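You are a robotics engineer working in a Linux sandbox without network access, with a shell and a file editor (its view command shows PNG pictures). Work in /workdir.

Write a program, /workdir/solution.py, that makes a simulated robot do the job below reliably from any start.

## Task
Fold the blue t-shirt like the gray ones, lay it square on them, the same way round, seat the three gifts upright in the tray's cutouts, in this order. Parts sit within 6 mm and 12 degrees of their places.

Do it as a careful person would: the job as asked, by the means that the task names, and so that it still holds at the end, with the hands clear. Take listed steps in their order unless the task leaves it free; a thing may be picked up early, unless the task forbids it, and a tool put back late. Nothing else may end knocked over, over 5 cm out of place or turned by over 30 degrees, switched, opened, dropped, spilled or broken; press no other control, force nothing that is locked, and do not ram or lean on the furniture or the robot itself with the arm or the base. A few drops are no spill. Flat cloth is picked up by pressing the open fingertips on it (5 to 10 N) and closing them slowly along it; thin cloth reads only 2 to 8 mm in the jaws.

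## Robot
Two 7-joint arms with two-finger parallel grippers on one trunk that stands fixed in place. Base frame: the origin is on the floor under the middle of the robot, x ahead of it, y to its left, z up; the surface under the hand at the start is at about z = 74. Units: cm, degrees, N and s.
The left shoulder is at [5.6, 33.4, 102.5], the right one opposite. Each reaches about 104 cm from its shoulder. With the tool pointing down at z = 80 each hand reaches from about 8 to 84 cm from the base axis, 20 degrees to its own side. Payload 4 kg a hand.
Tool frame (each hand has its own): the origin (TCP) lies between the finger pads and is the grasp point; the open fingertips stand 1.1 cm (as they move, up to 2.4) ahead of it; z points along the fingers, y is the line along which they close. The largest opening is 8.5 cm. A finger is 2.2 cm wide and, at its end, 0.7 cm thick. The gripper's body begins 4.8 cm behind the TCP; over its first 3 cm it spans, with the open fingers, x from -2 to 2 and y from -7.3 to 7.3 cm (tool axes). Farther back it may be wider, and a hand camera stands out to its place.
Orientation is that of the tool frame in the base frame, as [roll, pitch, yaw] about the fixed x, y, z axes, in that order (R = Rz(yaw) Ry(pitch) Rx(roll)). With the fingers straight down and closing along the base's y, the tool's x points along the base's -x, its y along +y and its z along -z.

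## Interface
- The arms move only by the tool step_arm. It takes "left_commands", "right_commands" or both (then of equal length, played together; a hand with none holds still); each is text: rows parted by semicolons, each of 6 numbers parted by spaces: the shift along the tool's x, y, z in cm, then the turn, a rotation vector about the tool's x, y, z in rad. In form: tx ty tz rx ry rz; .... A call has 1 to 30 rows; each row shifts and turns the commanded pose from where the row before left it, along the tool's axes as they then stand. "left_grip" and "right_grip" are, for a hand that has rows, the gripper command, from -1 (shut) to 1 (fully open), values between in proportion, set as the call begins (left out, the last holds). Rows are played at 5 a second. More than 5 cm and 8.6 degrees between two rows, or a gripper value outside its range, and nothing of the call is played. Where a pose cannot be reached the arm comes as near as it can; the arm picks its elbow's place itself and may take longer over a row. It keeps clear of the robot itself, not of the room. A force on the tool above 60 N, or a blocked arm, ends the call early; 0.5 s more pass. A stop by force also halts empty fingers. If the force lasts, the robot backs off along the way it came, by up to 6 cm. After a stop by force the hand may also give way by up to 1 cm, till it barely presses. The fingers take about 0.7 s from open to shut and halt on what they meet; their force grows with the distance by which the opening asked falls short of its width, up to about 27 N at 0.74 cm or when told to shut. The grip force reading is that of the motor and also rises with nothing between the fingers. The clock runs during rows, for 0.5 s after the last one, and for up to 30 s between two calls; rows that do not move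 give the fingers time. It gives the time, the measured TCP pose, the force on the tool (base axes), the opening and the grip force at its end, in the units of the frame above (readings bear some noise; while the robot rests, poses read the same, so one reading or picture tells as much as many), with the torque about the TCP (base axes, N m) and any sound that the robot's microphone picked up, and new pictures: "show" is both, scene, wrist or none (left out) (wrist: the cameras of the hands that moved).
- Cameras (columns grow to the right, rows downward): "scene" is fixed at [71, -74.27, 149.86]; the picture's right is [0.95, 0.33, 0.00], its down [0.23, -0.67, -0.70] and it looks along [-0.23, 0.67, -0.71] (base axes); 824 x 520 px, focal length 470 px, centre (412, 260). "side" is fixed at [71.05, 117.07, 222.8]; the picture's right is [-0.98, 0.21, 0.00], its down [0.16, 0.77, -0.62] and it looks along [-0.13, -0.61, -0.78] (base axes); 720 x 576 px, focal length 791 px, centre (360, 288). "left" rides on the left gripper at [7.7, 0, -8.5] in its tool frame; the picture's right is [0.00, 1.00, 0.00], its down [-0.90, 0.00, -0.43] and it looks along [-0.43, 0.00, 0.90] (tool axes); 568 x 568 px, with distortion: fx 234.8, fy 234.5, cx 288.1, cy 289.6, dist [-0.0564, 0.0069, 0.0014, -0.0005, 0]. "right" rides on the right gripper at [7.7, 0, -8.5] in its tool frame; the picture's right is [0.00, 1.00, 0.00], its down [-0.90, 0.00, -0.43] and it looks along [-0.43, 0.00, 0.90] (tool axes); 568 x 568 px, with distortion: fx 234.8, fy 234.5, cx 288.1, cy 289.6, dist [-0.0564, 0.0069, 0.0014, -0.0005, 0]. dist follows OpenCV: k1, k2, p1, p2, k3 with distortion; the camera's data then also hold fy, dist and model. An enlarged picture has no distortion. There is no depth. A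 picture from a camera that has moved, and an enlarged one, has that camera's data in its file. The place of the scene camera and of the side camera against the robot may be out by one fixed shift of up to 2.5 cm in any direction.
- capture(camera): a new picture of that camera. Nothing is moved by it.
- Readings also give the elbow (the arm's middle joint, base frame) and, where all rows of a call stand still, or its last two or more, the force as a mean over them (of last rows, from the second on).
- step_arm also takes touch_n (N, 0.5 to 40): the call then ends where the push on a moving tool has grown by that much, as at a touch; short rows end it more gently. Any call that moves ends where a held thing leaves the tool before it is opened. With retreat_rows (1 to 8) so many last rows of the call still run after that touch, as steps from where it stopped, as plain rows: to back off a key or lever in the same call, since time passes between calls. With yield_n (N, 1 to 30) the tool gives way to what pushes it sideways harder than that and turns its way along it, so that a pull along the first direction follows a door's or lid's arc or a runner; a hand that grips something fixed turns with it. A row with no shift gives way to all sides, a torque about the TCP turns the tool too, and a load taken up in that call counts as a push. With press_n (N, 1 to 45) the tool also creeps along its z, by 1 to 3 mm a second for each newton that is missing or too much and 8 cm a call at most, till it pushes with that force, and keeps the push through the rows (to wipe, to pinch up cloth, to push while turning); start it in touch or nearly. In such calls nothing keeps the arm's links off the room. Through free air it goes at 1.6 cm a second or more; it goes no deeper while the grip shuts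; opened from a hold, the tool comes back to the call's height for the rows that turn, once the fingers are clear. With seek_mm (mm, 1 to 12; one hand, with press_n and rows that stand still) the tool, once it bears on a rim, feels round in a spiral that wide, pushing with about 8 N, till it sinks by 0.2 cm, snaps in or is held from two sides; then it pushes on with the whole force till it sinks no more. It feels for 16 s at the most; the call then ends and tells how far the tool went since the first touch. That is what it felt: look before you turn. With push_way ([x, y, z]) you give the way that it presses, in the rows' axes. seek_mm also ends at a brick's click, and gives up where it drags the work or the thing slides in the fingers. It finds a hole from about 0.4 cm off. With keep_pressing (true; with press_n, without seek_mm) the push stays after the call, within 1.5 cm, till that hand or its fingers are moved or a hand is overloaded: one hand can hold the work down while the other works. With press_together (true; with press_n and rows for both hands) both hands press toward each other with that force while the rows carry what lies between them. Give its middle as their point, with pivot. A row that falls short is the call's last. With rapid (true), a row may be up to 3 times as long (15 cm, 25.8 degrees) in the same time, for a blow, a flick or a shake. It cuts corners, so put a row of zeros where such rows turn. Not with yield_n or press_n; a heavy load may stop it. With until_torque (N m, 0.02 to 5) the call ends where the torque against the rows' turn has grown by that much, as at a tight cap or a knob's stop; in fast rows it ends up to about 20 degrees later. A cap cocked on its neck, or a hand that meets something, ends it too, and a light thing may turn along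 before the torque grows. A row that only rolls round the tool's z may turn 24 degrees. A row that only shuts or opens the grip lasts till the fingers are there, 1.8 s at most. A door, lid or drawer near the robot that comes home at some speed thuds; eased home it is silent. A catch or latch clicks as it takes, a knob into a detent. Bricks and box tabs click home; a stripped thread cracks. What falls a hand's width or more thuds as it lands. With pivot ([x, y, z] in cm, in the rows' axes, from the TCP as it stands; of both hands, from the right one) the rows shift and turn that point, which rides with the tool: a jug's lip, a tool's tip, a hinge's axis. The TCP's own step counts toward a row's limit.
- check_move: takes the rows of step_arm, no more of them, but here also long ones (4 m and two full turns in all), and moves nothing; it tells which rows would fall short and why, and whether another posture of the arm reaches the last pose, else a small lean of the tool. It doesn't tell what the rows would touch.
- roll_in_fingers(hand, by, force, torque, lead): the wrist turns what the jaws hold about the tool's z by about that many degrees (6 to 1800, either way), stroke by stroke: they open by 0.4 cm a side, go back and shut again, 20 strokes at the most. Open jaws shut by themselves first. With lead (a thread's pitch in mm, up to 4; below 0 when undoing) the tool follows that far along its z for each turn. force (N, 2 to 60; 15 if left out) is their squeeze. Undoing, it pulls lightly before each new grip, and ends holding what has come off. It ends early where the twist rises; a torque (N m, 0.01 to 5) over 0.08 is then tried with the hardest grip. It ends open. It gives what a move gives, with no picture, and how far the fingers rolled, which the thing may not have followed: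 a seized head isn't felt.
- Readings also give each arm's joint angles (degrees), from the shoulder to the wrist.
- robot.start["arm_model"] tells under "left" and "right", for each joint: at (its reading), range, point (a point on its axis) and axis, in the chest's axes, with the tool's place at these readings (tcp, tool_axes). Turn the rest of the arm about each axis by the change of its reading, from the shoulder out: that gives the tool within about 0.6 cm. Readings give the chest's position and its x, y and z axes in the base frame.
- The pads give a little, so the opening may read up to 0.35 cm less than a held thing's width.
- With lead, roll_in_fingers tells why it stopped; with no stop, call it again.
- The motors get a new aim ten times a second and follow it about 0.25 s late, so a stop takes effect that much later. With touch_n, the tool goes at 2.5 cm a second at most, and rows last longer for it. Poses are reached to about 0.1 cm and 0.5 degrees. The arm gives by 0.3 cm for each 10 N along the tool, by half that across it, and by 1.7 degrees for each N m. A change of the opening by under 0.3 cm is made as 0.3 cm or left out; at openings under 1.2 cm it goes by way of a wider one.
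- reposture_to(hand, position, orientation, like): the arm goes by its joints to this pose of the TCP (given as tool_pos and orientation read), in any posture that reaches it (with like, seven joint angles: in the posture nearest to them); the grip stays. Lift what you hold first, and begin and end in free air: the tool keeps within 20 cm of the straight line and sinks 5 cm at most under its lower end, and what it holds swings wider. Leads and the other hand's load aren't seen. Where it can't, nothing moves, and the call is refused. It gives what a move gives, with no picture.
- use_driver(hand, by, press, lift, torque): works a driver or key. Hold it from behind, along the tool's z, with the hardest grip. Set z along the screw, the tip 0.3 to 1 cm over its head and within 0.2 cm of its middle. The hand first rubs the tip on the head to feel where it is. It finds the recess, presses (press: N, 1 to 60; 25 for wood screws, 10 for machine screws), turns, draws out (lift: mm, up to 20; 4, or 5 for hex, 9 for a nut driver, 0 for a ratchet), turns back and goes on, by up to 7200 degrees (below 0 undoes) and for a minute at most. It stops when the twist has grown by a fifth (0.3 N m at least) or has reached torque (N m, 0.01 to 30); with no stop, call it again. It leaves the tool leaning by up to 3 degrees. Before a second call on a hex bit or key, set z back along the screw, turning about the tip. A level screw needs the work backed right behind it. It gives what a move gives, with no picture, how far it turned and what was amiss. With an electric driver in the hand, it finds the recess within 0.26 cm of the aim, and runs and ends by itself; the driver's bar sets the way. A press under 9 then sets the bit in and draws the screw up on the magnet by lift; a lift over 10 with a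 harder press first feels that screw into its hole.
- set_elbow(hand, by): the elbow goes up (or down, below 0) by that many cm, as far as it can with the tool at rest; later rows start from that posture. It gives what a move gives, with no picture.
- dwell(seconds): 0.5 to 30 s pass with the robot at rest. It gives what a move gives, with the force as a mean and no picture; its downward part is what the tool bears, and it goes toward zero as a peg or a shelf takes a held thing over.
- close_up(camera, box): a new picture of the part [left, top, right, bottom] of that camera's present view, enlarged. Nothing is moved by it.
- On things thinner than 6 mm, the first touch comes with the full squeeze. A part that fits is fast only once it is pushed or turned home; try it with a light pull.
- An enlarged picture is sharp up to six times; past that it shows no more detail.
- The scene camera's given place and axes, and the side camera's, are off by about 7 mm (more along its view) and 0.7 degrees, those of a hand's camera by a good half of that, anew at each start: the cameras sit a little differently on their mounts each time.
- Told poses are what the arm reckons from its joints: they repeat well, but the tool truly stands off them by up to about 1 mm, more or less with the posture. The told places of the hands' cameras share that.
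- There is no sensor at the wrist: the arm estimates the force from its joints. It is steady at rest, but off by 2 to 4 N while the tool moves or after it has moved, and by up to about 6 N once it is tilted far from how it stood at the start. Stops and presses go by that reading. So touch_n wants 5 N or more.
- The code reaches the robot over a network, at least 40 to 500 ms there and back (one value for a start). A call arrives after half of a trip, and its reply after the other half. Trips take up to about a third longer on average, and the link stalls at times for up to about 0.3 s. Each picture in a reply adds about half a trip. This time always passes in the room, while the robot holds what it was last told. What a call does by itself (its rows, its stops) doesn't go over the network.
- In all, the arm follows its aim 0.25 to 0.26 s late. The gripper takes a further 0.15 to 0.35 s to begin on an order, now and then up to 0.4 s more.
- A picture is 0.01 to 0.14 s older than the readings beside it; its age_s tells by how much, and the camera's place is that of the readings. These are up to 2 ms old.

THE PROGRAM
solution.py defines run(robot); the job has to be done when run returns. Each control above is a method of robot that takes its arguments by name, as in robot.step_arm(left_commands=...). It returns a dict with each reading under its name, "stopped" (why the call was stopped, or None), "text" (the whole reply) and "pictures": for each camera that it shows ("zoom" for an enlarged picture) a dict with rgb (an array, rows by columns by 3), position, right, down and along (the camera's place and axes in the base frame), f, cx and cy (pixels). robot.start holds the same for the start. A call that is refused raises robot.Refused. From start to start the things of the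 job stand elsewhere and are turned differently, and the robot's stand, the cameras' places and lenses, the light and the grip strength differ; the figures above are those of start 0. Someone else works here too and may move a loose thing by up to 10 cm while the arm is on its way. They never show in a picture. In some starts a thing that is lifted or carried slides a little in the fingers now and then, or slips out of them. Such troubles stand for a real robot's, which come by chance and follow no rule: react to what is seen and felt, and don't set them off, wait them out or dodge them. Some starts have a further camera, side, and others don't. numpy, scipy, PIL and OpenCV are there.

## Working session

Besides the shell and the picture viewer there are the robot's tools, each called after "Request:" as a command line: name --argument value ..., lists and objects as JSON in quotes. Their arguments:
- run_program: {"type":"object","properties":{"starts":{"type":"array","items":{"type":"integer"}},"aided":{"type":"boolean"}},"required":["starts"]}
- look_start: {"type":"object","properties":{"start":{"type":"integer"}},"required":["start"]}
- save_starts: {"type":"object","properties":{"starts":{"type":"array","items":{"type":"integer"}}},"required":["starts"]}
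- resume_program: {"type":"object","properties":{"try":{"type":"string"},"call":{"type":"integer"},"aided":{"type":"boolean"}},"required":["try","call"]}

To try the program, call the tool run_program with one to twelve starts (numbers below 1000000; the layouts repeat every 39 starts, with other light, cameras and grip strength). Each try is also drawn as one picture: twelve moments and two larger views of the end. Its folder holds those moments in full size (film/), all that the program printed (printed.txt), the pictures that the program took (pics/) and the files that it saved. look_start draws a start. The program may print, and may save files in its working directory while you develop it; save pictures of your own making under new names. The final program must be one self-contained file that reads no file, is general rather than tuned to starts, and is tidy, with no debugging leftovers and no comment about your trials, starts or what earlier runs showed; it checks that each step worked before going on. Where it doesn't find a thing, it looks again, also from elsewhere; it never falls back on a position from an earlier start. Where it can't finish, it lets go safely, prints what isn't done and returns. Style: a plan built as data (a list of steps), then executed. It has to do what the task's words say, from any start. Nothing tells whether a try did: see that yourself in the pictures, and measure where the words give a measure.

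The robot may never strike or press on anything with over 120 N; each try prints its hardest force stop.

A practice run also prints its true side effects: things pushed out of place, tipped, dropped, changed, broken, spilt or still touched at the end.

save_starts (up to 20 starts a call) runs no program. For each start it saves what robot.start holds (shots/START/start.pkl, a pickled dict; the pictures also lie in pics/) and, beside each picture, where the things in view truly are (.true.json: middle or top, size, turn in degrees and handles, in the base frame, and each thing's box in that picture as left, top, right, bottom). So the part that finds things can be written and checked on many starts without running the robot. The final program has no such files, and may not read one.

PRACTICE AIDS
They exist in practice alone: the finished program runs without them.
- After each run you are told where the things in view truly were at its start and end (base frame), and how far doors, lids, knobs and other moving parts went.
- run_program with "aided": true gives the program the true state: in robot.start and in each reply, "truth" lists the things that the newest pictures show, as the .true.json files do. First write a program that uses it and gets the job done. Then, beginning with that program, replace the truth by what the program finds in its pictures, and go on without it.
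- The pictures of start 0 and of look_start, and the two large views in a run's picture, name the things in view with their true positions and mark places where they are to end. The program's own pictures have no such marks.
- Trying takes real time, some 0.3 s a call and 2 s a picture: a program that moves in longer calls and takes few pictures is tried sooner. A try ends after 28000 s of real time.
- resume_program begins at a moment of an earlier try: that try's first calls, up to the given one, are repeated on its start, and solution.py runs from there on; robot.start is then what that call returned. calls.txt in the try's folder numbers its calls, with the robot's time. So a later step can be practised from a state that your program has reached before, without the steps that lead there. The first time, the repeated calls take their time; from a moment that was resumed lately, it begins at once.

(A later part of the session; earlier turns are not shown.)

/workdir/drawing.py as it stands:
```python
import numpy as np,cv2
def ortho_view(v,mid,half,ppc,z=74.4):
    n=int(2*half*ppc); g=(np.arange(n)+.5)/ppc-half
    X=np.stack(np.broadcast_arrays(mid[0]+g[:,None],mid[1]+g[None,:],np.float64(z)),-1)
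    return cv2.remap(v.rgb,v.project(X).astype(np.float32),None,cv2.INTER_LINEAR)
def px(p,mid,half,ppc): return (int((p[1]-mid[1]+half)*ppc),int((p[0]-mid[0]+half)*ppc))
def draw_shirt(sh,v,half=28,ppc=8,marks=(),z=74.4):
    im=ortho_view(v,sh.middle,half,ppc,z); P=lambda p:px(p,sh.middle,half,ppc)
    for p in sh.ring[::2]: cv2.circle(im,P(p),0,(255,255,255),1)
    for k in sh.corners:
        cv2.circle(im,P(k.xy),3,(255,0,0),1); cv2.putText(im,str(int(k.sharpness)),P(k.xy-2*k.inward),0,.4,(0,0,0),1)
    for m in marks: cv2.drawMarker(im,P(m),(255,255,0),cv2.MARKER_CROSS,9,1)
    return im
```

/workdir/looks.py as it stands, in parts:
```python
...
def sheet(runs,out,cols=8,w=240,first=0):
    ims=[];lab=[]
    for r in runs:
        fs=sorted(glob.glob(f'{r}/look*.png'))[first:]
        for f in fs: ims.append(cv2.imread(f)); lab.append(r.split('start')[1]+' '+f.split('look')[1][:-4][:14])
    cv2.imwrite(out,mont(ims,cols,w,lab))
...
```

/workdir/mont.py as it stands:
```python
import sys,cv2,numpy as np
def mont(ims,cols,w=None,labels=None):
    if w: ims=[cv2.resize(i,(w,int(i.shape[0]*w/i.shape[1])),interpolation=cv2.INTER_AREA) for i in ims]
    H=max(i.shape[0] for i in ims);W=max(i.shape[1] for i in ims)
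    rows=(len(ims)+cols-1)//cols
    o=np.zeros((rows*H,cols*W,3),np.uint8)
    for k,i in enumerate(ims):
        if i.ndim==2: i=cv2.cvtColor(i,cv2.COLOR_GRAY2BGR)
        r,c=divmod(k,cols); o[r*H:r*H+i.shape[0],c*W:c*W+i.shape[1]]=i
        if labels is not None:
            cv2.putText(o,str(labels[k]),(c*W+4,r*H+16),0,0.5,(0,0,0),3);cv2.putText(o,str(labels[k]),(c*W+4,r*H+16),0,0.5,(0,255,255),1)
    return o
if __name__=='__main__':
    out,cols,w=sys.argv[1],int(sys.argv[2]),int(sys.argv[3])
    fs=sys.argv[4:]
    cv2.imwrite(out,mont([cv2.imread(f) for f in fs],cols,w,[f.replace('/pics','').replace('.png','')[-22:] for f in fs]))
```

```bash
cd /workdir; cat src/d_shirt.py src/e_cloth.py src/f_job.py
```

```text
# ---------------------------------------------------------------- seeing the shirt

SHIRT_LENGTH, SHIRT_WIDTH = 43.0, 31.2
SHIRT_BLUE = 1.05           # only the shirt is bluer than this
SHIRT_HALF = np.array([(1.0, 0), (0, 4.7), (4, 12.9), (6, 16.9), (11, 23.2), (17.8, 19.4), (18.3, 15.6), (43, 15.6)])


def shirt_outline(length=SHIRT_LENGTH, right=30.0, left=30.0, spacing=0.1):
    """The flat shirt's outline, u running from the collar to the hem, with what lies beyond the limits folded in."""
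    ring = along_ring(np.vstack([SHIRT_HALF, SHIRT_HALF[:0:-1] * [1, -1]]), spacing)
    return np.clip(ring, [0, -right], [length, left])


@dataclass
class Corner:
    xy: np.ndarray
    inward: np.ndarray
    sharpness: float        # how far the outline turns here
    index: int

    def inside(self, depth):
        return self.xy + depth * self.inward


class Shirt:
    """The blue shirt as it lies, seen from above."""

    def __init__(self, views, z=TABLE + 0.4):
        self.chart = chart = Chart(views, z, *SURVEYED, 4)
        core = chart.opened(chart.blue > SHIRT_BLUE, 0.7)
        near = cv2.dilate(core.astype(np.uint8), chart.disc(1.2)) > 0
        patches = chart.patches(chart.closed(near & (chart.blue > 0.7), 0.7), 60)
        if not patches:
            raise Trouble("the blue shirt is not in view")
        self.mask = ndimage.binary_fill_holes(patches[0])
        self.area = chart.area(self.mask)
        self.middle = chart.xy[self.mask].mean(0)
        self.whole = not (ndimage.binary_dilation(self.mask, iterations=2) & ~chart.seen).any()
        self.ring = chart.outline(self.mask)
        self.corners = self._corners()
        greener = chart.green > np.median(chart.green[self.mask]) + 0.1
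        self.print_area = chart.area(chart.opened(greener & ndimage.binary_erosion(self.mask, iterations=3), 0.7))

    def _corners(self, reach=9):
        behind = self.ring - np.roll(self.ring, reach, axis=0)
        ahead = np.roll(self.ring, -reach, axis=0) - self.ring
        turning = np.degrees(np.arctan2(behind[:, 0] * ahead[:, 1] - behind[:, 1] * ahead[:, 0],
                                        (behind * ahead).sum(1)))
        turning = ndimage.gaussian_filter1d(turning, 1.0, mode="wrap")
        peaks = (turning == ndimage.maximum_filter1d(turning, 2 * reach + 1, mode="wrap")) & (turning > 35)
        return [Corner(self.ring[k], unit(unit(ahead[k]) - unit(behind[k])), turning[k], k)
                for k in np.flatnonzero(peaks)]

    def edge(self, start, end):
        """The outline from one corner on to another."""
        return np.roll(self.ring, -start.index, axis=0)[:(end.index - start.index) % len(self.ring) + 1]

    def hems(self):
        """Pairs of square corners with a straight edge of the hem's length between them, best first."""
        found = []
        for a in self.corners:
            for b in self.corners:
                length = dist(a.xy, b.xy)
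                if min(a.sharpness, b.sharpness) < 50 or abs(length - SHIRT_WIDTH) > 4.5:
                    continue
                frame = Frame((a.xy + b.xy) / 2, bearing(b.xy - a.xy) + 90)
                bow = np.abs(frame.to_local(self.edge(a, b))[:, 0]).max()
                if bow < 2.5:
                    found.append((bow + 0.4 * abs(length - SHIRT_WIDTH), a, b, frame))
        return [entry[1:] for entry in sorted(found, key=lambda entry: entry[0])]

    def fit(self, start, outline):
        """The frame near `start` in which the outline matches best, and how far off the worst twentieth is."""
        tree = cKDTree(outline)

        def framed(x):
            return Frame(start.origin + x[:2], start.angle + x[2])

        def misses(x):
            return tree.query(framed(x).to_local(self.ring))[0]

        best = optimize.minimize(lambda x: np.log1p((misses(x) / 0.7) ** 2).mean(), np.zeros(3), method="Nelder-Mead",
                                 options={"initial_simplex": np.vstack([np.zeros(3), np.diag([1.5, 1.5, 4.0])]),
                                          "xatol": 0.03, "fatol": 1e-3}).x
        return framed(best), float(np.percentile(misses(best), 95))

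    def flat(self):
        """The frame at the collar and the length if the shirt lies spread out, else None."""
        for _, _, hem in self.hems():
            length = hem.to_local(self.ring)[:, 0].max()
            frame, miss = self.fit(Frame(hem.to_base([length, 0]), wrap(hem.angle + 180)), shirt_outline(length))
            if length > SHIRT_LENGTH - 4.5 and miss < 1.8:
                return frame, length
        return None
# ---------------------------------------------------------------- handling cloth

PINCH_AHEAD = 2.4           # pinched cloth sits this far ahead of the TCP
HELD_WIDTH = 0.06           # shut jaws read less than this when they are empty


@dataclass
class Spot:
    """A place to pinch: the jaws should close along the direction `across`, the more strictly the higher `care`."""
    xy: np.ndarray
    across: float
    care: float = 0.1


def pinch_offers(hand, spot, z, turn):
    """Poses with both fingertips at height z beside the spot, from which the hand can still turn by `turn`."""
    heading, offers = outward(hand, spot.xy), []
    for swing in range(-180, 180, 15):
        yaw = heading + wrap(spot.across + 90 + swing - heading)
        if abs(yaw - heading) <= MOST_YAW:
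            strain = max(abs(yaw - heading), abs(yaw + turn - heading))
            for lean in (-20, -10, 0, 6, 12, 18, 24, 30, 36, 42):
                cost = spot.care * abs(wrap(swing, 180)) + 0.6 * abs(lean) + 0.03 * strain + max(strain - 110, 0) / 3
                tips = at(spot.xy, z + 1.1 * math.sin(math.radians(abs(lean))))
                offers.append((cost, Pose(tips, yaw, lean * way(yaw), PINCH_AHEAD)))
    return offers


class Cloth:
    """Pinches cloth, carries it by its pinched points and lets it go."""

    def __init__(self, arms):
        self.arms = arms

    def tip(self, hand):
        return self.arms.aim[hand].point(PINCH_AHEAD)

    def plan_pinch(self, choices, z=TABLE + 0.1, turn=0.0):
        """The best poses for one of the choices, each of which gives some hands a spot."""
        plans = []
        for spots in choices:
            offers = {hand: pinch_offers(hand, spots[hand], z, turn) if hand in spots else [(0.0, self.arms.aim[hand])]
                      for hand in HANDS}
            try:
                poses, cost = cheapest(offers)
            except Trouble:
                continue
            plans.append((cost, {hand: poses[hand] for hand in spots}))
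        if not plans:
            raise Trouble("the cloth is out of reach")
        return min(plans, key=lambda plan: plan[0])[1]

    def pinch(self, poses, opening=3.0, hover=5.0):
        arms = self.arms
        routes = arms.routes({hand: [(pose.raised(hover).p, pose.yaw)] for hand, pose in poses.items()})
        arms.go({hand: routes[hand][:-1] + [pose.raised(hover), pose.raised(2.0)] for hand, pose in poses.items()},
                {hand: opening for hand in poses})
        if arms.move(poses, step=0.5, touch_n=12):
            for hand in poses:
                if arms.force(hand)[2] < 6:
                    arms.move({hand: poses[hand]}, step=0.5, touch_n=8)
        arms.grip({hand: 0.0 for hand in poses})
        self.check(poses)

    def check(self, hands):
        for hand in hands:
            if self.arms.width(hand) < HELD_WIDTH:
                raise Trouble(f"the {hand} hand holds no cloth")

    def carry(self, paths, step=4.0, keep_lean=False):
        """Moves the pinched points along paths[hand], a list of (point, yaw)."""
        self.arms.go(self.arms.routes(paths, PINCH_AHEAD, keep_lean), step=step)
        self.check(paths)

    def release(self, hands, opening=3.5):
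        self.arms.grip({hand: opening for hand in hands})
        self.arms.move({hand: self.arms.aim[hand].raised(5.0) for hand in hands}, step=2.5)

    def fold(self, poses, hinge, height, opening=3.0, land=TABLE + 1.6):
        """Pinches the cloth and takes it in an arc over the hinge, a frame whose u runs along the fold."""
        self.pinch(poses, opening)
        paths = {}
        for hand in poses:
            u, v = hinge.to_local(self.tip(hand)[:2])
            paths[hand] = [(at(hinge.to_base([u, v * math.cos(angle)]),
                               TABLE + 0.6 + height * abs(v) * math.sin(angle) + (land - TABLE - 0.6) * angle / math.pi),
                            poses[hand].yaw) for angle in np.linspace(0, math.pi, 8)[1:]]
        self.carry(paths, step=3.0, keep_lean=True)
        self.release(poses, opening)


class Line:
    """The line between both hands' pinches; its heading has the left hand on the left."""

    def __init__(self, cloth):
        self.cloth = cloth
        self._measure()

    def _measure(self):
        left, right = (self.cloth.tip(hand) for hand in HANDS)
        self.middle, self.half = (left + right) / 2, dist(left[:2], right[:2]) / 2
        self.heading = wrap(bearing(left - right) - 90)
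        self.yaws = {hand: self.cloth.arms.aim[hand].yaw - self.heading for hand in HANDS}

    def _paths(self, legs):
        paths = {hand: [] for hand in HANDS}
        for middle, heading, half in legs:
            pieces = max(1, math.ceil(abs(heading - self.heading) / 25))
            for share in np.arange(1, pieces + 1) / pieces:
                place, angle, reach = (a + share * (b - a) for a, b in
                                       ((self.middle, middle), (self.heading, heading), (self.half, half)))
                for hand in HANDS:
                    paths[hand].append((place + at(SIDE[hand] * reach * way(angle + 90), 0), self.yaws[hand] + angle))
            self.middle, self.heading, self.half = middle, heading, half
        return paths

    def carry(self, points, heading=None, half=None, step=4.0):
        """Takes the middle along the points; a new heading or length is taken up in the last leg."""
        last = (points[-1], self.heading if heading is None else heading, self.half if half is None else half)
        self.cloth.carry(self._paths([(point, self.heading, self.half) for point in points[:-1]] + [last]), step)

    def stretch(self, most):
        """Parts the hands till the cloth is taut, and eases it a little."""
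        arms = self.cloth.arms
        arms.move(arms.routes(self._paths([(self.middle, self.heading, most / 2)]), PINCH_AHEAD, keep_lean=True),
                  step=0.5, touch_n=6)
        self._measure()
        self.cloth.check(HANDS)
        self.half -= 0.7
# ---------------------------------------------------------------- the job's state

LOOK_HEIGHT = 116.0


def other(hand):
    return HANDS[1 - HANDS.index(hand)]


class Job:
    """The robot's parts and what is known of the table."""

    def __init__(self, robot):
        self.arms = Arms(robot)
        self.eyes = Eyes(self.arms)
        self.cloth = Cloth(self.arms)
        self.tray = self.room = self.work = self.shirt = self.shirt_frame = None
        self.shirt_xy, self.shirt_length = None, SHIRT_LENGTH

    def put_hands(self, places, **options):
        self.arms.go(self.arms.routes({hand: [(np.array(place, float), 0.0)] for hand, place in places.items()}),
                     **options)

    def hover(self, xy, z=LOOK_HEIGHT, hand=None):
        """Brings a camera above the place and the other hand out of the way; returns the camera's hand."""
        hand = hand or ("left" if xy[1] > 0 else "right")
        aside = SIDE[other(hand)] * max(SIDE[other(hand)] * xy[1] + 38, 20)
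        self.put_hands({hand: [min(xy[0] - 6, 58), xy[1], z], other(hand): [42, aside, 108]})
        return hand

    def overviews(self):
        """Both cameras' views of the whole table."""
        self.put_hands({hand: [48, 30 * SIDE[hand], LOOK_HEIGHT] for hand in HANDS})
        return [self.eyes.view(hand) for hand in HANDS]

    def look_at_shirt(self, z=TABLE + 0.4):
        """The shirt from straight above; where it is not wholly in view, it is looked for on the whole table."""
        for attempt in range(3):
            try:
                shirt = Shirt([self.eyes.zoom_on(self.hover(self.shirt_xy), self.shirt_xy, 30)], z)
                centred = dist(shirt.middle, self.shirt_xy) < 12
                self.shirt_xy = shirt.middle
                if (shirt.whole and centred) or attempt == 2:
                    self.shirt = shirt
                    return shirt
            except Trouble:
                self.shirt_xy = Shirt(self.overviews(), z).middle
        raise Trouble("the blue shirt is not in view")


def survey(job):
    """Finds the tray, the shirt and a free place to fold it."""
    for hand in sorted(HANDS, key=lambda hand: -abs(job.arms.aim[hand].p[1])):
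        job.arms.reposture(hand, Pose([48, 30 * SIDE[hand], LOOK_HEIGHT]))
    views = job.overviews()
    job.tray = find_tray(views)
    job.room = Room(views, job.tray)
    job.work = job.room.place_for(shirt_outline(spacing=1.0))
    job.shirt_xy = Shirt(views).middle
```

```bash
cd /workdir; cat src/g_fold.py exp.py dev.py
```

```text
# ---------------------------------------------------------------- spreading the shirt

HANG_HEIGHT = TABLE + 46.0


def corner_spot(corner):
    return Spot(corner.inside(1.8), bearing(corner.inward) + 90)


def either_way(first, second):
    return [{"left": first, "right": second}, {"left": second, "right": first}]


def hang_up(job, poses, longest, hover):
    """Pinches two points and holds the shirt up by them, taut, above the near end of the work place."""
    job.cloth.pinch(poses, hover=hover)
    line = Line(job.cloth)
    above = np.minimum((line.middle[:2] + job.shirt.middle) / 2, [56, 90])
    line.carry([line.middle + [0, 0, 6], at(above, HANG_HEIGHT - 8)], step=4.5)
    line.carry([at((above + job.work.to_base([8, 0])) / 2, HANG_HEIGHT + 3), at(job.work.to_base([8, 0]), HANG_HEIGHT)],
               heading=job.work.angle, step=4.5)
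    line.stretch(longest)
    return line


def hang_by_hem(job, hem, left_corner=None):
    first, second, frame = hem
    spots = [Spot(corner.xy + 1.6 * unit(frame.origin - corner.xy) + 0.9 * way(frame.angle), frame.angle, care=0.5)
             for corner in (first, second)]
    choices = either_way(*spots)
    if left_corner is not None:
        choices = [min(choices, key=lambda choice: dist(choice["left"].xy, left_corner))]
    else:
        choices = [choice for choice in choices if choice["left"].xy[1] > choice["right"].xy[1] - 10]
    turn = job.work.angle - wrap(bearing(choices[0]["left"].xy - choices[0]["right"].xy) - 90)
    return hang_up(job, job.cloth.plan_pinch(choices, turn=turn if len(choices) == 1 else 0.0), SHIRT_WIDTH + 2, 7.0)


def lay_flat(job, line):
    """Draws the hanging shirt out over the work place, collar first."""
    end = SHIRT_LENGTH - 1.0
    line.carry([at(job.work.to_base([u, 0]), TABLE + z)
                for u, z in ((-3, 45), (-3, 42), (16, 21), (end - 5.5, 5), (end, 1.3))], step=3.5)
    job.cloth.release(HANDS)


def lay_sideways(job, line):
    """Puts the hem down across the work place, so that the hands can swap corners; returns the right hand's corner."""
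    towards = -1.0 if job.work.origin[1] > 0 else 1.0
    line.carry([at(job.work.to_base([20, -11 * towards]), HANG_HEIGHT - 1)], heading=job.work.angle + 90 * towards)
    line.carry([at(job.work.to_base([20, v * towards]), TABLE + z) for v, z in ((-6, 30), (0, 12), (9, 4), (13, 1.5))])
    corner = job.cloth.tip("right")[:2]
    job.cloth.release(HANDS)
    return corner


def shake_out(job, corners):
    """Hangs the shirt up by two corners and lays it down again; returns where these have come to lie."""
    choices = [choice for choice in either_way(*map(corner_spot, corners))
               if choice["left"].xy[1] > choice["right"].xy[1] - 6]
    poses = job.cloth.plan_pinch(choices)
    if max(np.linalg.norm(pose.lean) for pose in poses.values()) > 37:
        raise Trouble("the corners are out of reach")
    line = hang_up(job, poses, 52.0, 14.0)
    line.carry([at(job.work.to_base([u, 0]), TABLE + z) for u, z in ((0, 42), (10, 26), (30, 10))])
    line.carry([at(job.work.to_base([41, 0]), TABLE + 2.5)], half=min(line.half, 18.0))
    places = [job.cloth.tip(hand)[:2] for hand in HANDS]
    job.cloth.release(HANDS)
    return places


def fetch(job, corner):
    """Lifts the shirt clear by one corner and draws it out across the work place."""
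    hand = "left" if corner.xy[1] > job.work.origin[1] else "right"
    poses = job.cloth.plan_pinch([{hand: corner_spot(corner)}])
    job.put_hands({other(hand): [40, 48 * SIDE[other(hand)], 108]})
    job.cloth.pinch(poses, hover=14.0)
    above = np.minimum(job.shirt.middle, [52, 90])
    points = [job.cloth.tip(hand) + [0, 0, 8], at(above, TABLE + 45), at(above, TABLE + 60)]
    points += [at(job.work.to_base([u, v * SIDE[hand]]), TABLE + z)
               for u, v, z in ((8, 8, 60), (1, -12, 55), (3, -11, 46), (24, 0, 22), (45, 11, 2))]
    job.cloth.carry({hand: [(point, poses[hand].yaw) for point in points]}, step=4.5)
    job.cloth.release([hand])


def sharp_corners(shirt):
    ranked = sorted(shirt.corners, key=lambda corner: -corner.sharpness)
    if len(ranked) < 2:
        raise Trouble("the shirt shows no corners")
    return [corner for corner in ranked if corner.sharpness > min(63, ranked[1].sharpness - 1)]


def pick_corners(shirt, laid):
    """The two sharp corners farthest apart; or, after a pair was tried, one of that pair and a new one."""
    corners = sharp_corners(shirt)
    if laid is not None:
        across = way(bearing(laid[0] - laid[1]) + 90)
        new = max(corners, key=lambda corner: abs((corner.xy - laid[0]) @ across) + 0.1 * corner.sharpness)
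        olds = [min(shirt.corners, key=lambda corner: dist(corner.xy, place)) for place in laid]
        olds = [old for old in olds if dist(old.xy, new.xy) > 15]
        if olds:
            return new, min(olds, key=lambda old: dist(old.xy, new.xy))
    return max(combinations(corners, 2), key=lambda pair: dist(pair[0].xy, pair[1].xy))


def spread_shirt(job):
    """Brings the shirt flat and face down into the work place, collar towards the robot."""
    laid = left_corner = None
    hem_tries = 0
    for _ in range(16):
        shirt = job.look_at_shirt()
        flat, hems = shirt.flat(), shirt.hems()
        placed = flat and dist(flat[0].origin, job.work.origin) < 6 and abs(wrap(flat[0].angle - job.work.angle)) < 15
        if placed and shirt.print_area < 5:
            job.shirt_frame, job.shirt_length = flat
            return
        try:
            if placed:
                left_corner, hem_tries = lay_sideways(job, hang_by_hem(job, hems[0])), 0
            elif hems and hem_tries < 2:
                hem_tries += 1
                lay_flat(job, hang_by_hem(job, hems[0], left_corner))
                laid = left_corner = None
            elif job.room.clearance(shirt.middle[None])[0] > 0 and shirt.middle[1] > job.tray.origin[1]:
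                hem_tries, left_corner = 0, None
                laid = shake_out(job, pick_corners(shirt, laid))
            else:
                hem_tries, left_corner, laid = 0, None, None
                fetch(job, min(sharp_corners(shirt), key=lambda corner: dist(corner.xy, job.work.origin)))
            job.shirt_xy = job.work.to_base([21, 0])
        except Trouble as trouble:
            print(f"spreading the shirt: {trouble}")
            put_shirt_down(job)
            laid = left_corner = None
    raise Trouble("the shirt does not lie flat")


def put_shirt_down(job):
    """Lowers whatever cloth the hands still hold onto the work place and lets go."""
    arms = job.arms
    holding = [hand for hand in HANDS if HELD_WIDTH < arms.width(hand) < 1.5]
    high = any(job.cloth.tip(hand)[2] > TABLE + 12 for hand in holding)
    if high and len(holding) == 1:
        hand = holding[0]
        job.put_hands({other(hand): [40, 48 * SIDE[other(hand)], 108]})
        points = [at(job.work.to_base([u, v * SIDE[hand]]), TABLE + z)
                  for u, v, z in ((10, 6, 58), (1, -12, 55), (3, -11, 46), (24, 0, 22), (45, 11, 2))]
        arms.move(arms.routes({hand: [(point, arms.aim[hand].yaw) for point in points]}, PINCH_AHEAD))
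    elif high:
        arms.move(arms.routes({hand: [(at(job.work.to_base([u, 10 * SIDE[hand]]), TABLE + z), 0.0)
                                      for u, z in ((5, 45), (38, 3))] for hand in HANDS}, PINCH_AHEAD))
    job.cloth.release(HANDS)


# ---------------------------------------------------------------- folding the shirt

HALF_FOLDED = PILE_SIZE[1] / 2 - 0.2
FOLD_TAKES = 0.8            # a fold comes to lie this much farther in than midway between pinch and release


def refit(job, outline, allowed, what):
    """Looks at the shirt and checks it against the outline that it should have by now."""
    shirt = job.look_at_shirt(TABLE + 0.8)
    job.shirt_frame, miss = shirt.fit(job.shirt_frame, outline)
    if miss > allowed:
        raise Trouble(f"{what} is off by {miss:.1f} cm")


def fold_side(job, hand):
    """Folds the sleeve and the side that lie towards this hand in over the back."""
    side, frame = SIDE[hand], job.shirt_frame
    ring = frame.to_local(job.shirt.ring) * [1, side]
    sleeve = ring[ring[:, 0] < 20]
    room = job.room.clearance(frame.to_base(sleeve * [1, side]))
    tip = sleeve[np.argmax(sleeve[:, 1] + 1.5 * np.minimum(room - 1.5, 0))]
    flank = np.percentile(ring[ring[:, 0] > job.shirt_length - 5, 1], 95)
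    hem = np.array([job.shirt_length - 1.8, flank - 1.0])
    spots = [Spot(frame.to_base(uv * [1, side]), frame.angle + 90) for uv in (tip + 1.6 * unit([10, 12] - tip), hem)]
    hinge = Frame(frame.to_base([0, side * (HALF_FOLDED + FOLD_TAKES)]), frame.angle)
    job.cloth.fold(job.cloth.plan_pinch(either_way(*spots)), hinge, VARIANT.get("side_height", 0.55))
    limits = {"right": HALF_FOLDED, "left": HALF_FOLDED if hand == "left" else 30.0}
    refit(job, shirt_outline(job.shirt_length, **limits), 2.2, f"the {hand} fold")


def fold_hem_up(job):
    """Folds the lower part up over the back, to the length of the gray shirts."""
    frame = job.shirt_frame
    ring = frame.to_local(job.shirt.ring)
    spots = {}
    for hand in HANDS:
        v = SIDE[hand] * (HALF_FOLDED - 2.4)
        end = ring[np.abs(ring[:, 1] - v) < 0.7, 0].max()
        spots[hand] = Spot(frame.to_base([end - 1.3, v]), frame.angle, care=0.3)
    hinge = Frame(frame.to_base([PILE_SIZE[0] + VARIANT.get("cross_takes", 0.3), 0]), frame.angle + 90)
    job.cloth.fold(job.cloth.plan_pinch([spots], TABLE + 0.3), hinge, VARIANT.get("cross_height", 0.6), 3.5, TABLE + 2.6)
    refit(job, shirt_outline(PILE_SIZE[0], HALF_FOLDED, HALF_FOLDED), 2.4, "the cross fold")


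def locate_pile(job):
    hand = job.hover(job.tray.origin, 110)
    view = job.eyes.view(hand)
    job.tray = find_tray([view])
    job.pile = find_pile(job.eyes.zoom_on(hand, job.tray.origin, 22), job.tray)


def stack_shirt(job):
    """Takes the folded shirt by its fold, so that it turns face up, and lays it on the pile."""
    frame, pile = job.shirt_frame, job.pile
    ring = frame.to_local(job.shirt.ring)
    length = np.median(ring[(np.abs(ring[:, 1]) < 6.5) & (ring[:, 0] > 12), 0])
    right, left = np.percentile(ring[np.abs(ring[:, 0] - length + 4) < 2, 1], [15, 85])
    inset = VARIANT.get("inset", 1.3)
    spots = {hand: Spot(frame.to_base([length - inset, (left + right) / 2 + SIDE[hand] * (HALF_FOLDED - 2.5)]),
                        frame.angle, care=0.3) for hand in HANDS}
    heading = frame.angle + wrap(pile.angle - frame.angle)
    job.cloth.pinch(job.cloth.plan_pinch([spots], TABLE + 0.5, heading - frame.angle), VARIANT.get("opening", 4.5))
    line, hang = Line(job.cloth), length - inset
    lifted = PILE_TOP + hang + 3
    line.carry([at(frame.to_base([hang - back, (left + right) / 2]), z)
                for back, z in ((2, TABLE + 8), (9, TABLE + 19), (13, lifted))], half=line.half + 0.3, step=3.5)
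    end = -PILE_SIZE[0] / 2 + inset + VARIANT.get("end", 0.5)
    line.carry([at(pile.to_base([end + hang + 1, 0]), lifted)], heading, step=3.5)
    line.carry([at(pile.to_base([end + u, 0]), PILE_TOP + z)
                for u, z in ((hang - 1, hang - 1), (hang / 2 - 1, hang / 2 + 1), (2, 4), (0, 1.5))], step=2.5)
    job.cloth.release(HANDS, 4.5)
    job.shirt_xy = pile.origin
import dev,time,os,numpy as np,geo,traceback
from dev import log
S=dev.load(); S.print=log; S.VARIANT={}
globals().update({k:v for k,v in S.__dict__.items() if not k.startswith('__')})
from drawing import draw_shirt
N=[0]; TAG=['heap']
def watch(name):
    f=getattr(S,name)
    def g(*a,**k):
        log('>>',name); TAG[0]=name; return f(*a,**k)
    setattr(S,name,g)
for n in 'lay_flat lay_sideways shake_out fetch put_shirt_down fold_side fold_hem_up stack_shirt'.split(): watch(n)
init=S.Shirt.__init__
def shirt_init(self,views,z=74.4):
    init(self,views,z)
    if len(views)==1:
        N[0]+=1; geo.save(f'look{N[0]:02d}_{TAG[0]}.png',draw_shirt(self,views[0],28,8,z=z))
        log('LOOK',N[0],TAG[0],f'area {self.area:.0f} print {self.print_area:.0f} whole {self.whole}',self.middle.round(1))
S.Shirt.__init__=shirt_init
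fit=S.Shirt.fit
def shirt_fit(self,start,outline):
    f,m=fit(self,start,outline); uv=f.to_local(self.ring)
    log('FIT',f.origin.round(1),round(f.angle,1),'miss',round(m,2),'u',uv[:,0].min().round(1),uv[:,0].max().round(1),'v',[(float(uv[np.abs(uv[:,0]-u)<.5,1].min().round(1)),float(uv[np.abs(uv[:,0]-u)<.5,1].max().round(1))) for u in (5,12,19,28,36) if u<uv[:,0].max()-1]); return f,m
S.Shirt.fit=shirt_fit
VARS={1:dict(side_height=.55),10:dict(side_height=.45,cross_height=.45),23:dict(side_height=.7,cross_height=.75,inset=1.8,opening=5),0:dict(inset=1.0,opening=4),11:{},3:dict(side_height=.4)}
def run(robot):
    s=int(os.getcwd().split('start')[1]); S.VARIANT.update(VARS.get(s%39,{}))
    log('variant',S.VARIANT,'wall',time.time()%10000)
    job=S.Job(robot)
    try:
        S.survey(job); log('work',job.work,'tray',job.tray)
        S.spread_shirt(job); S.fold_side(job,'right'); S.fold_side(job,'left'); S.fold_hem_up(job)
        S.locate_pile(job); log('pile',job.pile); S.stack_shirt(job)
        sh=job.look_at_shirt(80.0); f,m=sh.fit(Frame(job.pile.to_base([11.45,0]),job.pile.angle+180),shirt_outline(22.9,9.25,9.25))
        uv=job.pile.to_local(sh.ring); log('ON PILE u',uv[:,0].min(),uv[:,0].max(),'v',uv[:,1].min(),uv[:,1].max())
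    except Exception: log('EXC',traceback.format_exc())
    job.arms.picture('scene')
    log('wall',time.time()%10000)
"""dev harness: wraps the robot to log calls; loads src/*.py into one namespace"""
import glob,time,os,json,pickle,traceback
import numpy as np
def source(): return '\n\n'.join(open(f).read() for f in sorted(glob.glob('/workdir/src/*.py')))
def load():
    import types,sys
    m=types.ModuleType('sol'); sys.modules['sol']=m
    for f in sorted(glob.glob('/workdir/src/*.py')): exec(compile(open(f).read(),f,'exec'),m.__dict__)
    return m
def log(*a):
    with open('log.txt','a') as f: print(*a,file=f)
class Spy:
    def __init__(s,r):
        s._r=r; s.start=r.start; s.Refused=r.Refused; s.n=0; s.t=r.start.get('time_s',0); s.truth={}; s.w0=time.time()
        s._truth(r.start)
    def _truth(s,r):
        for t in r.get('truth',[]) or []: s.truth[t['name'] if not(t['name'].startswith('folded') and t['centre'][2]<77) else 'low']=t
    def __getattr__(s,name):
        f=getattr(s._r,name)
        def g(**k):
            t=time.time(); s.n+=1
            try: r=f(**k)
            except Exception as e:
                log(f'#{s.n} {name} REFUSED {e}'); raise
            s._truth(r)
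            o=f'#{s.n} {name} {time.time()-t:.0f}s'
            if 'time_s' in r:
                o+=f" sim {r['time_s']-s.t:.1f} T={r['time_s']}"; s.t=r['time_s']
                for h in('left','right'):
                    if h+'_commands' in k or k.get('hand')==h:
                        o+=f"\n    {h[0]} {r[h+'_tool_pos']} {r[h+'_orientation']} F{r[h+'_force']} w{r[h+'_gripper_width']}/{r[h+'_gripper_force']} J{[round(x) for x in r[h+'_joint angles']]}"
                extra=[l for l in r['text'].split('\n') if not l.startswith(('left_','right_','time_s','chest','left joints allow','right joints allow'))]
                if extra: o+='\n    ! '+' | '.join(extra)[:400]
            else: o+=' '+str(k)[:80]
            if r.get('pictures'): o+=' pic '+sorted(glob.glob('pics/*.png'))[-1][5:]
            log(o); return r
        return g
```

```bash
cd /workdir; cat looks.py brief.py drawing.py off.py truth.py; ls runs; ls runs/010_start0; cat runs/010_start0/printed.txt | head
```

```text
import sys,glob,cv2
from mont import mont
def sheet(runs,out,cols=8,w=240,first=0):
    ims=[];lab=[]
    for r in runs:
        fs=sorted(glob.glob(f'{r}/look*.png'))[first:]
        for f in fs: ims.append(cv2.imread(f)); lab.append(r.split('start')[1]+' '+f.split('look')[1][:-4][:14])
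    cv2.imwrite(out,mont(ims,cols,w,lab))
if __name__=='__main__': sheet([f'runs/{sys.argv[2]}_start{s}' for s in sys.argv[3:]],f'v/{sys.argv[1]}.png')
import sys,re
def brief(path,a=0,b=999):
    txt=open(path).read()
    for m in re.finditer(r'^#(\d+) (\w+) (.*?)(?=^#\d+ |\Z)',txt,re.S|re.M):
        n=int(m[1])
        if not a<=n<=b: continue
        body=m[3]; head=body.split('\n')[0]
        o=f'#{n} '+(m[2][:5] if m[2]!='step_arm' else '')+' '+re.sub(r' T=.*?( |$)',' ',head)[:40 if 'pic' in head else 16]
        for h in re.finditer(r'^    ([lr]) \[(.*?)\] \[(.*?)\] F\[(.*?)\] w(\S+) J',body,re.M):
            p=[round(float(x),1) for x in h[2].split(',')]; f=[round(float(x)) for x in h[4].split(',')]
            o+=f' {h[1]}{p}F{f}w{h[5]}'.replace(', ',',')
        for l in body.split('\n')[1:]:
            if l.startswith('    !'): o+=' '+l.strip()[:150]
            elif l and not l.startswith('  '): o+='\n   '+l[:110]
        print(o)
if __name__=='__main__': brief(sys.argv[1]+'/log.txt',*map(int,sys.argv[2:]))
import numpy as np,cv2
def ortho_view(v,mid,half,ppc,z=74.4):
    n=int(2*half*ppc); g=(np.arange(n)+.5)/ppc-half
    X=np.stack(np.broadcast_arrays(mid[0]+g[:,None],mid[1]+g[None,:],np.float64(z)),-1)
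    return cv2.remap(v.rgb,v.project(X).astype(np.float32),None,cv2.INTER_LINEAR)
def px(p,mid,half,ppc): return (int((p[1]-mid[1]+half)*ppc),int((p[0]-mid[0]+half)*ppc))
def draw_shirt(sh,v,half=28,ppc=8,marks=(),z=74.4):
    im=ortho_view(v,sh.middle,half,ppc,z); P=lambda p:px(p,sh.middle,half,ppc)
    for p in sh.ring[::2]: cv2.circle(im,P(p),0,(255,255,255),1)
    for k in sh.corners:
        cv2.circle(im,P(k.xy),3,(255,0,0),1); cv2.putText(im,str(int(k.sharpness)),P(k.xy-2*k.inward),0,.4,(0,0,0),1)
    for m in marks: cv2.drawMarker(im,P(m),(255,255,0),cv2.MARKER_CROSS,9,1)
    return im
import dev,geo,glob,numpy as np,cv2
from truth import things,local,rect
from mont import mont
S=dev.load(); globals().update({k:v for k,v in S.__dict__.items() if not k.startswith('__')})
np.set_printoptions(precision=2,suppress=True,linewidth=200)
def pics(run,kind): return sorted(glob.glob(f'{run}/pics/*_{kind}.png'))
def gray(a,lo,hi): return cv2.cvtColor(np.clip((a-lo)/(hi-lo)*255,0,255).astype(np.uint8),cv2.COLOR_GRAY2RGB)
def feat(c): return np.dstack([np.clip((a-lo)/(hi-lo)*255,0,255) for a,lo,hi in((c.bright,-1.2,.5),(c.green,-.6,.6),(c.blue,-.5,1.6))]).astype(np.uint8)
import json,glob,numpy as np
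def things(s):
    T={}
    for f in sorted(glob.glob(f'/workdir/shots/{s%39}/pics/*.true.json')):
        for t in json.load(open(f))['things']:
            n=t['name']
            if n.startswith('folded') and t['centre'][2]<77: n='low'
            T.setdefault(n,t)
    return T
def rect(t):
    a=np.radians(t['yaw']); R=np.array([[np.cos(a),-np.sin(a)],[np.sin(a),np.cos(a)]])
    return np.array(t['centre'][:2])+(np.array([[1,1],[1,-1],[-1,-1],[-1,1]])*np.array(t['size'][:2])/2)@R.T
def local(t,u,v,z):
    a=np.radians(t['yaw']); return np.array([t['centre'][0]+u*np.cos(a)-v*np.sin(a),t['centre'][1]+u*np.sin(a)+v*np.cos(a),z])
003_start1
004_start0
005_start24
006_start13
006_start24
007_start24
008_start0
008_start1
008_start10
008_start11
008_start15
008_start22
008_start23
008_start27
008_start3
008_start5
008_start7
008_start8
009_start102
009_start141
009_start180
009_start219
009_start24
009_start63
010_start0
010_start1
010_start10
010_start11
010_start23
010_start3
calls.txt
film
film.png
log.txt
look01_heap.png
look02_shake_out.png
look03_lay_flat.png
look04_fold_side.png
look05_fold_side.png
look06_fold_hem_up.png
look07_stack_shirt.png
pics
printed.txt
solution.py
```

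```bash
cd /workdir; grep -E '^(>>|LOOK|FIT|EXC|ON PILE|pile|work|variant|spreading)' runs/010_start0/log.txt runs/010_start1/log.txt runs/010_start3/log.txt runs/010_start23/log.txt | cut -c1-260
```

```text
runs/010_start0/log.txt:variant {'inset': 1.0, 'opening': 4} wall 6223.087534427643
runs/010_start0/log.txt:work Frame(origin=array([28.5, 11. ]), angle=0) tray Frame(origin=array([ 64., -25.]), angle=-96)
runs/010_start0/log.txt:LOOK 1 heap area 286 print 0 whole True [53.   5.4]
runs/010_start0/log.txt:>> shake_out
runs/010_start0/log.txt:LOOK 2 shake_out area 1017 print 0 whole True [54.9  9.8]
runs/010_start0/log.txt:FIT [72.3 12.6] -172.4 miss 6.15 u -0.7 33.6 v [(-19.8, 23.8), (-15.5, 16.0), (-15.9, 16.1), (-16.0, 15.8)]
runs/010_start0/log.txt:>> lay_flat
runs/010_start0/log.txt:LOOK 3 lay_flat area 1390 print 0 whole True [54.6 10.3]
runs/010_start0/log.txt:FIT [32.9 10.5] -1.6 miss 1.49 u -0.4 43.1 v [(-15.6, 16.4), (-18.5, 22.6), (-15.5, 15.8), (-15.7, 15.8), (-16.0, 15.5)]
runs/010_start0/log.txt:>> fold_side
runs/010_start0/log.txt:LOOK 4 fold_side area 1044 print 0 whole True [54.4 13.8]
runs/010_start0/log.txt:FIT [33.5  9.4] 1.8 miss 1.56 u -0.1 42.9 v [(-9.3, 15.8), (-9.1, 23.0), (-9.2, 15.3), (-8.3, 14.7), (-8.9, 14.0)]
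runs/010_start0/log.txt:>> fold_side
runs/010_start0/log.txt:LOOK 5 fold_side area 770 print 0 whole True [54.7 10.4]
runs/010_start0/log.txt:FIT [33.7  9.9] 1.7 miss 1.19 u -0.2 42.8 v [(-9.8, 9.6), (-9.5, 9.5), (-9.7, 9.5), (-8.7, 9.1), (-9.0, 8.0)]
runs/010_start0/log.txt:>> fold_hem_up
runs/010_start0/log.txt:LOOK 6 fold_hem_up area 426 print 0 whole True [45.7  9.9]
runs/010_start0/log.txt:FIT [33.9 10.1] -1.1 miss 0.98 u 0.1 22.9 v [(-9.8, 9.7), (-9.7, 10.1), (-9.8, 10.2)]
runs/010_start0/log.txt:pile Frame(origin=array([ 64.74528172, -20.10755281]), angle=-96)
runs/010_start0/log.txt:>> stack_shirt
runs/010_start0/log.txt:LOOK 7 stack_shirt area 530 print 15 whole True [ 65.7 -20.4]
runs/010_start0/log.txt:FIT [ 63.  -32.1] 84.1 miss 4.79 u -0.8 24.8 v [(-13.2, 9.6), (-14.2, 9.8), (-12.1, 9.6)]
runs/010_start0/log.txt:ON PILE u -12.733646937838351 12.922275286425537 v -10.472590643284834 13.757901798616896
runs/010_start1/log.txt:variant {'side_height': 0.55} wall 6223.464628696442
runs/010_start1/log.txt:work Frame(origin=array([28.5,  1. ]), angle=-5) tray Frame(origin=array([ 53., -43.]), angle=-15)
runs/010_start1/log.txt:LOOK 1 heap area 287 print 0 whole True [51.  -0.6]
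runs/010_start1/log.txt:>> shake_out
runs/010_start1/log.txt:LOOK 2 shake_out area 960 print 0 whole True [53.9 -0.2]
runs/010_start1/log.txt:FIT [38.2  1.2] -7.0 miss 5.53 u 0.5 32.4 v [(-15.3, 16.7), (-15.7, 16.4), (-15.7, 15.9), (-20.8, 21.7)]
runs/010_start1/log.txt:>> lay_flat
runs/010_start1/log.txt:LOOK 3 lay_flat area 973 print 0 whole True [56.4 -9.5]
runs/010_start1/log.txt:FIT [ 71.7 -11.7] 175.9 miss 6.49 u -0.1 31.1 v [(-21.6, 14.9), (-15.3, 14.7), (-15.4, 15.7), (-15.5, 15.4)]
runs/010_start1/log.txt:>> lay_flat
runs/010_start1/log.txt:LOOK 4 lay_flat area 1400 print 12 whole True [51.5  0.2]
runs/010_start1/log.txt:FIT [30.1  3.7] -9.0 miss 0.84 u -0.4 43.1 v [(-15.7, 14.7), (-22.5, 22.3), (-15.8, 15.7), (-15.9, 15.8), (-15.8, 15.9)]
runs/010_start1/log.txt:>> lay_sideways
runs/010_start1/log.txt:LOOK 5 lay_sideways area 938 print 0 whole True [49.3 -1.4]
runs/010_start1/log.txt:FIT [48.1 13.1] -87.7 miss 4.98 u -0.1 30.0 v [(-19.9, 21.7), (-13.8, 16.1), (-15.8, 15.7), (-15.0, 15.5)]
runs/010_start1/log.txt:>> lay_flat
runs/010_start1/log.txt:LOOK 6 lay_flat area 1352 print 0 whole True [52.  -1.1]
runs/010_start1/log.txt:FIT [31.5  1.4] -6.3 miss 1.26 u -0.3 41.3 v [(-16.8, 15.9), (-23.3, 20.9), (-15.7, 16.0), (-15.7, 16.1), (-15.7, 15.9)]
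runs/010_start1/log.txt:>> fold_side
runs/010_start1/log.txt:LOOK 7 fold_side area 1028 print 0 whole True [52.9  2.6]
runs/010_start1/log.txt:FIT [31.9  1.4] -6.8 miss 1.3 u -0.1 40.7 v [(-8.9, 16.1), (-9.2, 20.8), (-9.3, 15.9), (-9.5, 15.8), (-9.5, 15.6)]
runs/010_start1/log.txt:>> fold_side
runs/010_start1/log.txt:LOOK 8 fold_side area 704 print 0 whole True [53.1 -1.7]
runs/010_start1/log.txt:FIT [33.   1.4] -9.3 miss 1.17 u -0.3 41.0 v [(-8.8, 9.4), (-8.9, 8.7), (-8.8, 8.8), (-8.3, 9.0), (-7.8, 9.1)]
runs/010_start1/log.txt:>> fold_hem_up
runs/010_start1/log.txt:LOOK 9 fold_hem_up area 385 print 0 whole True [44.3  0.2]
runs/010_start1/log.txt:FIT [32.   1.8] -7.3 miss 1.77 u 1.3 22.7 v [(-9.8, 9.7), (-9.4, 9.3), (-9.2, 9.1)]
runs/010_start1/log.txt:pile Frame(origin=array([ 48.02284876, -41.81513092]), angle=-15)
runs/010_start1/log.txt:>> stack_shirt
runs/010_start1/log.txt:LOOK 10 stack_shirt area 399 print 15 whole True [ 45.5 -42.1]
runs/010_start1/log.txt:FIT [ 56.5 -46.4] 159.0 miss 0.86 u 0.2 22.6 v [(-8.8, 9.3), (-10.2, 9.5), (-8.8, 9.2)]
runs/010_start1/log.txt:ON PILE u -13.586777242014582 9.722230875601785 v -10.901873708211996 9.440393095380305
runs/010_start3/log.txt:variant {'side_height': 0.4} wall 6223.285793304443
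runs/010_start3/log.txt:work Frame(origin=array([29., 12.]), angle=5) tray Frame(origin=array([ 44., -26.]), angle=-18)
runs/010_start3/log.txt:LOOK 1 heap area 292 print 0 whole True [47.  10.8]
runs/010_start3/log.txt:>> shake_out
runs/010_start3/log.txt:LOOK 2 shake_out area 981 print 0 whole True [54.7 13.5]
runs/010_start3/log.txt:FIT [72.4 17.5] -167.2 miss 5.21 u -0.6 33.7 v [(-18.5, 22.0), (-15.5, 16.2), (-15.7, 15.9), (-16.0, 15.8)]
runs/010_start3/log.txt:>> lay_flat
runs/010_start3/log.txt:LOOK 3 lay_flat area 1367 print 0 whole True [52.8 14.2]
runs/010_start3/log.txt:FIT [31.4 10.7] 9.2 miss 1.67 u -0.5 43.1 v [(-15.0, 15.3), (-20.2, 20.3), (-15.7, 15.6), (-15.5, 15.6), (-15.3, 15.3)]
runs/010_start3/log.txt:>> fold_side
runs/010_start3/log.txt:LOOK 4 fold_side area 1066 print 0 whole True [52.4 17.6]
runs/010_start3/log.txt:FIT [31.7 10.6] 9.1 miss 1.29 u -0.4 43.2 v [(-9.1, 15.5), (-9.3, 20.2), (-9.0, 15.6), (-8.9, 15.5), (-8.6, 15.0)]
runs/010_start3/log.txt:>> fold_side
runs/010_start3/log.txt:LOOK 5 fold_side area 711 print 0 whole True [53.5 13.5]
runs/010_start3/log.txt:FIT [31.7  9.8] 11.2 miss 2.57 u -0.5 43.5 v [(-8.9, 6.7), (-9.3, 6.7), (-9.1, 7.1), (-8.9, 7.9), (-8.7, 8.8)]
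runs/010_start3/log.txt:EXC Traceback (most recent call last):
runs/010_start23/log.txt:variant {'side_height': 0.7, 'cross_height': 0.75, 'inset': 1.8, 'opening': 5} wall 6222.0065948963165
runs/010_start23/log.txt:work Frame(origin=array([29., 18.]), angle=5) tray Frame(origin=array([ 61.5, -14. ]), angle=21)
runs/010_start23/log.txt:LOOK 1 heap area 275 print 0 whole True [57.7 20.5]
runs/010_start23/log.txt:>> shake_out
runs/010_start23/log.txt:LOOK 2 shake_out area 938 print 0 whole True [57.2 22.3]
runs/010_start23/log.txt:FIT [71.6 23.7] -175.3 miss 6.03 u -0.4 29.5 v [(-17.7, 18.1), (-15.5, 15.5), (-15.7, 15.7), (-15.2, 15.5)]
runs/010_start23/log.txt:>> lay_flat
runs/010_start23/log.txt:LOOK 3 lay_flat area 1277 print 0 whole True [53.4 20.6]
runs/010_start23/log.txt:FIT [32.5 19.2] 5.0 miss 1.76 u -0.2 41.0 v [(-14.5, 12.7), (-22.7, 20.3), (-15.4, 15.2), (-15.5, 15.4), (-15.4, 15.5)]
runs/010_start23/log.txt:>> fold_side
runs/010_start23/log.txt:LOOK 4 fold_side area 970 print 0 whole True [53.5 24.4]
runs/010_start23/log.txt:FIT [32.8 19.1] 5.0 miss 1.89 u 0.1 40.7 v [(-8.8, 12.6), (-8.9, 20.3), (-9.0, 15.1), (-9.1, 15.3), (-9.1, 15.4)]
runs/010_start23/log.txt:>> fold_side
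runs/010_start23/log.txt:LOOK 5 fold_side area 647 print 0 whole True [54.4 20.5]
runs/010_start23/log.txt:FIT [33.3 19.3] 5.7 miss 2.94 u -0.4 41.0 v [(-9.1, 6.2), (-9.1, 6.5), (-9.0, 6.9), (-9.0, 7.4), (-8.9, 8.0)]
runs/010_start23/log.txt:EXC Traceback (most recent call last):
```

```bash
cd /workdir; cat mont.py; python3 -c "
from looks import *
sheet(['runs/010_start0','runs/010_start3','runs/010_start23'],'v/a.png',cols=6,w=320)"
```

```text
import sys,cv2,numpy as np
def mont(ims,cols,w=None,labels=None):
    if w: ims=[cv2.resize(i,(w,int(i.shape[0]*w/i.shape[1])),interpolation=cv2.INTER_AREA) for i in ims]
    H=max(i.shape[0] for i in ims);W=max(i.shape[1] for i in ims)
    rows=(len(ims)+cols-1)//cols
    o=np.zeros((rows*H,cols*W,3),np.uint8)
    for k,i in enumerate(ims):
        if i.ndim==2: i=cv2.cvtColor(i,cv2.COLOR_GRAY2BGR)
        r,c=divmod(k,cols); o[r*H:r*H+i.shape[0],c*W:c*W+i.shape[1]]=i
        if labels is not None:
            cv2.putText(o,str(labels[k]),(c*W+4,r*H+16),0,0.5,(0,0,0),3);cv2.putText(o,str(labels[k]),(c*W+4,r*H+16),0,0.5,(0,255,255),1)
    return o
if __name__=='__main__':
    out,cols,w=sys.argv[1],int(sys.argv[2]),int(sys.argv[3])
    fs=sys.argv[4:]
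    cv2.imwrite(out,mont([cv2.imread(f) for f in fs],cols,w,[f.replace('/pics','').replace('.png','')[-22:] for f in fs]))
```

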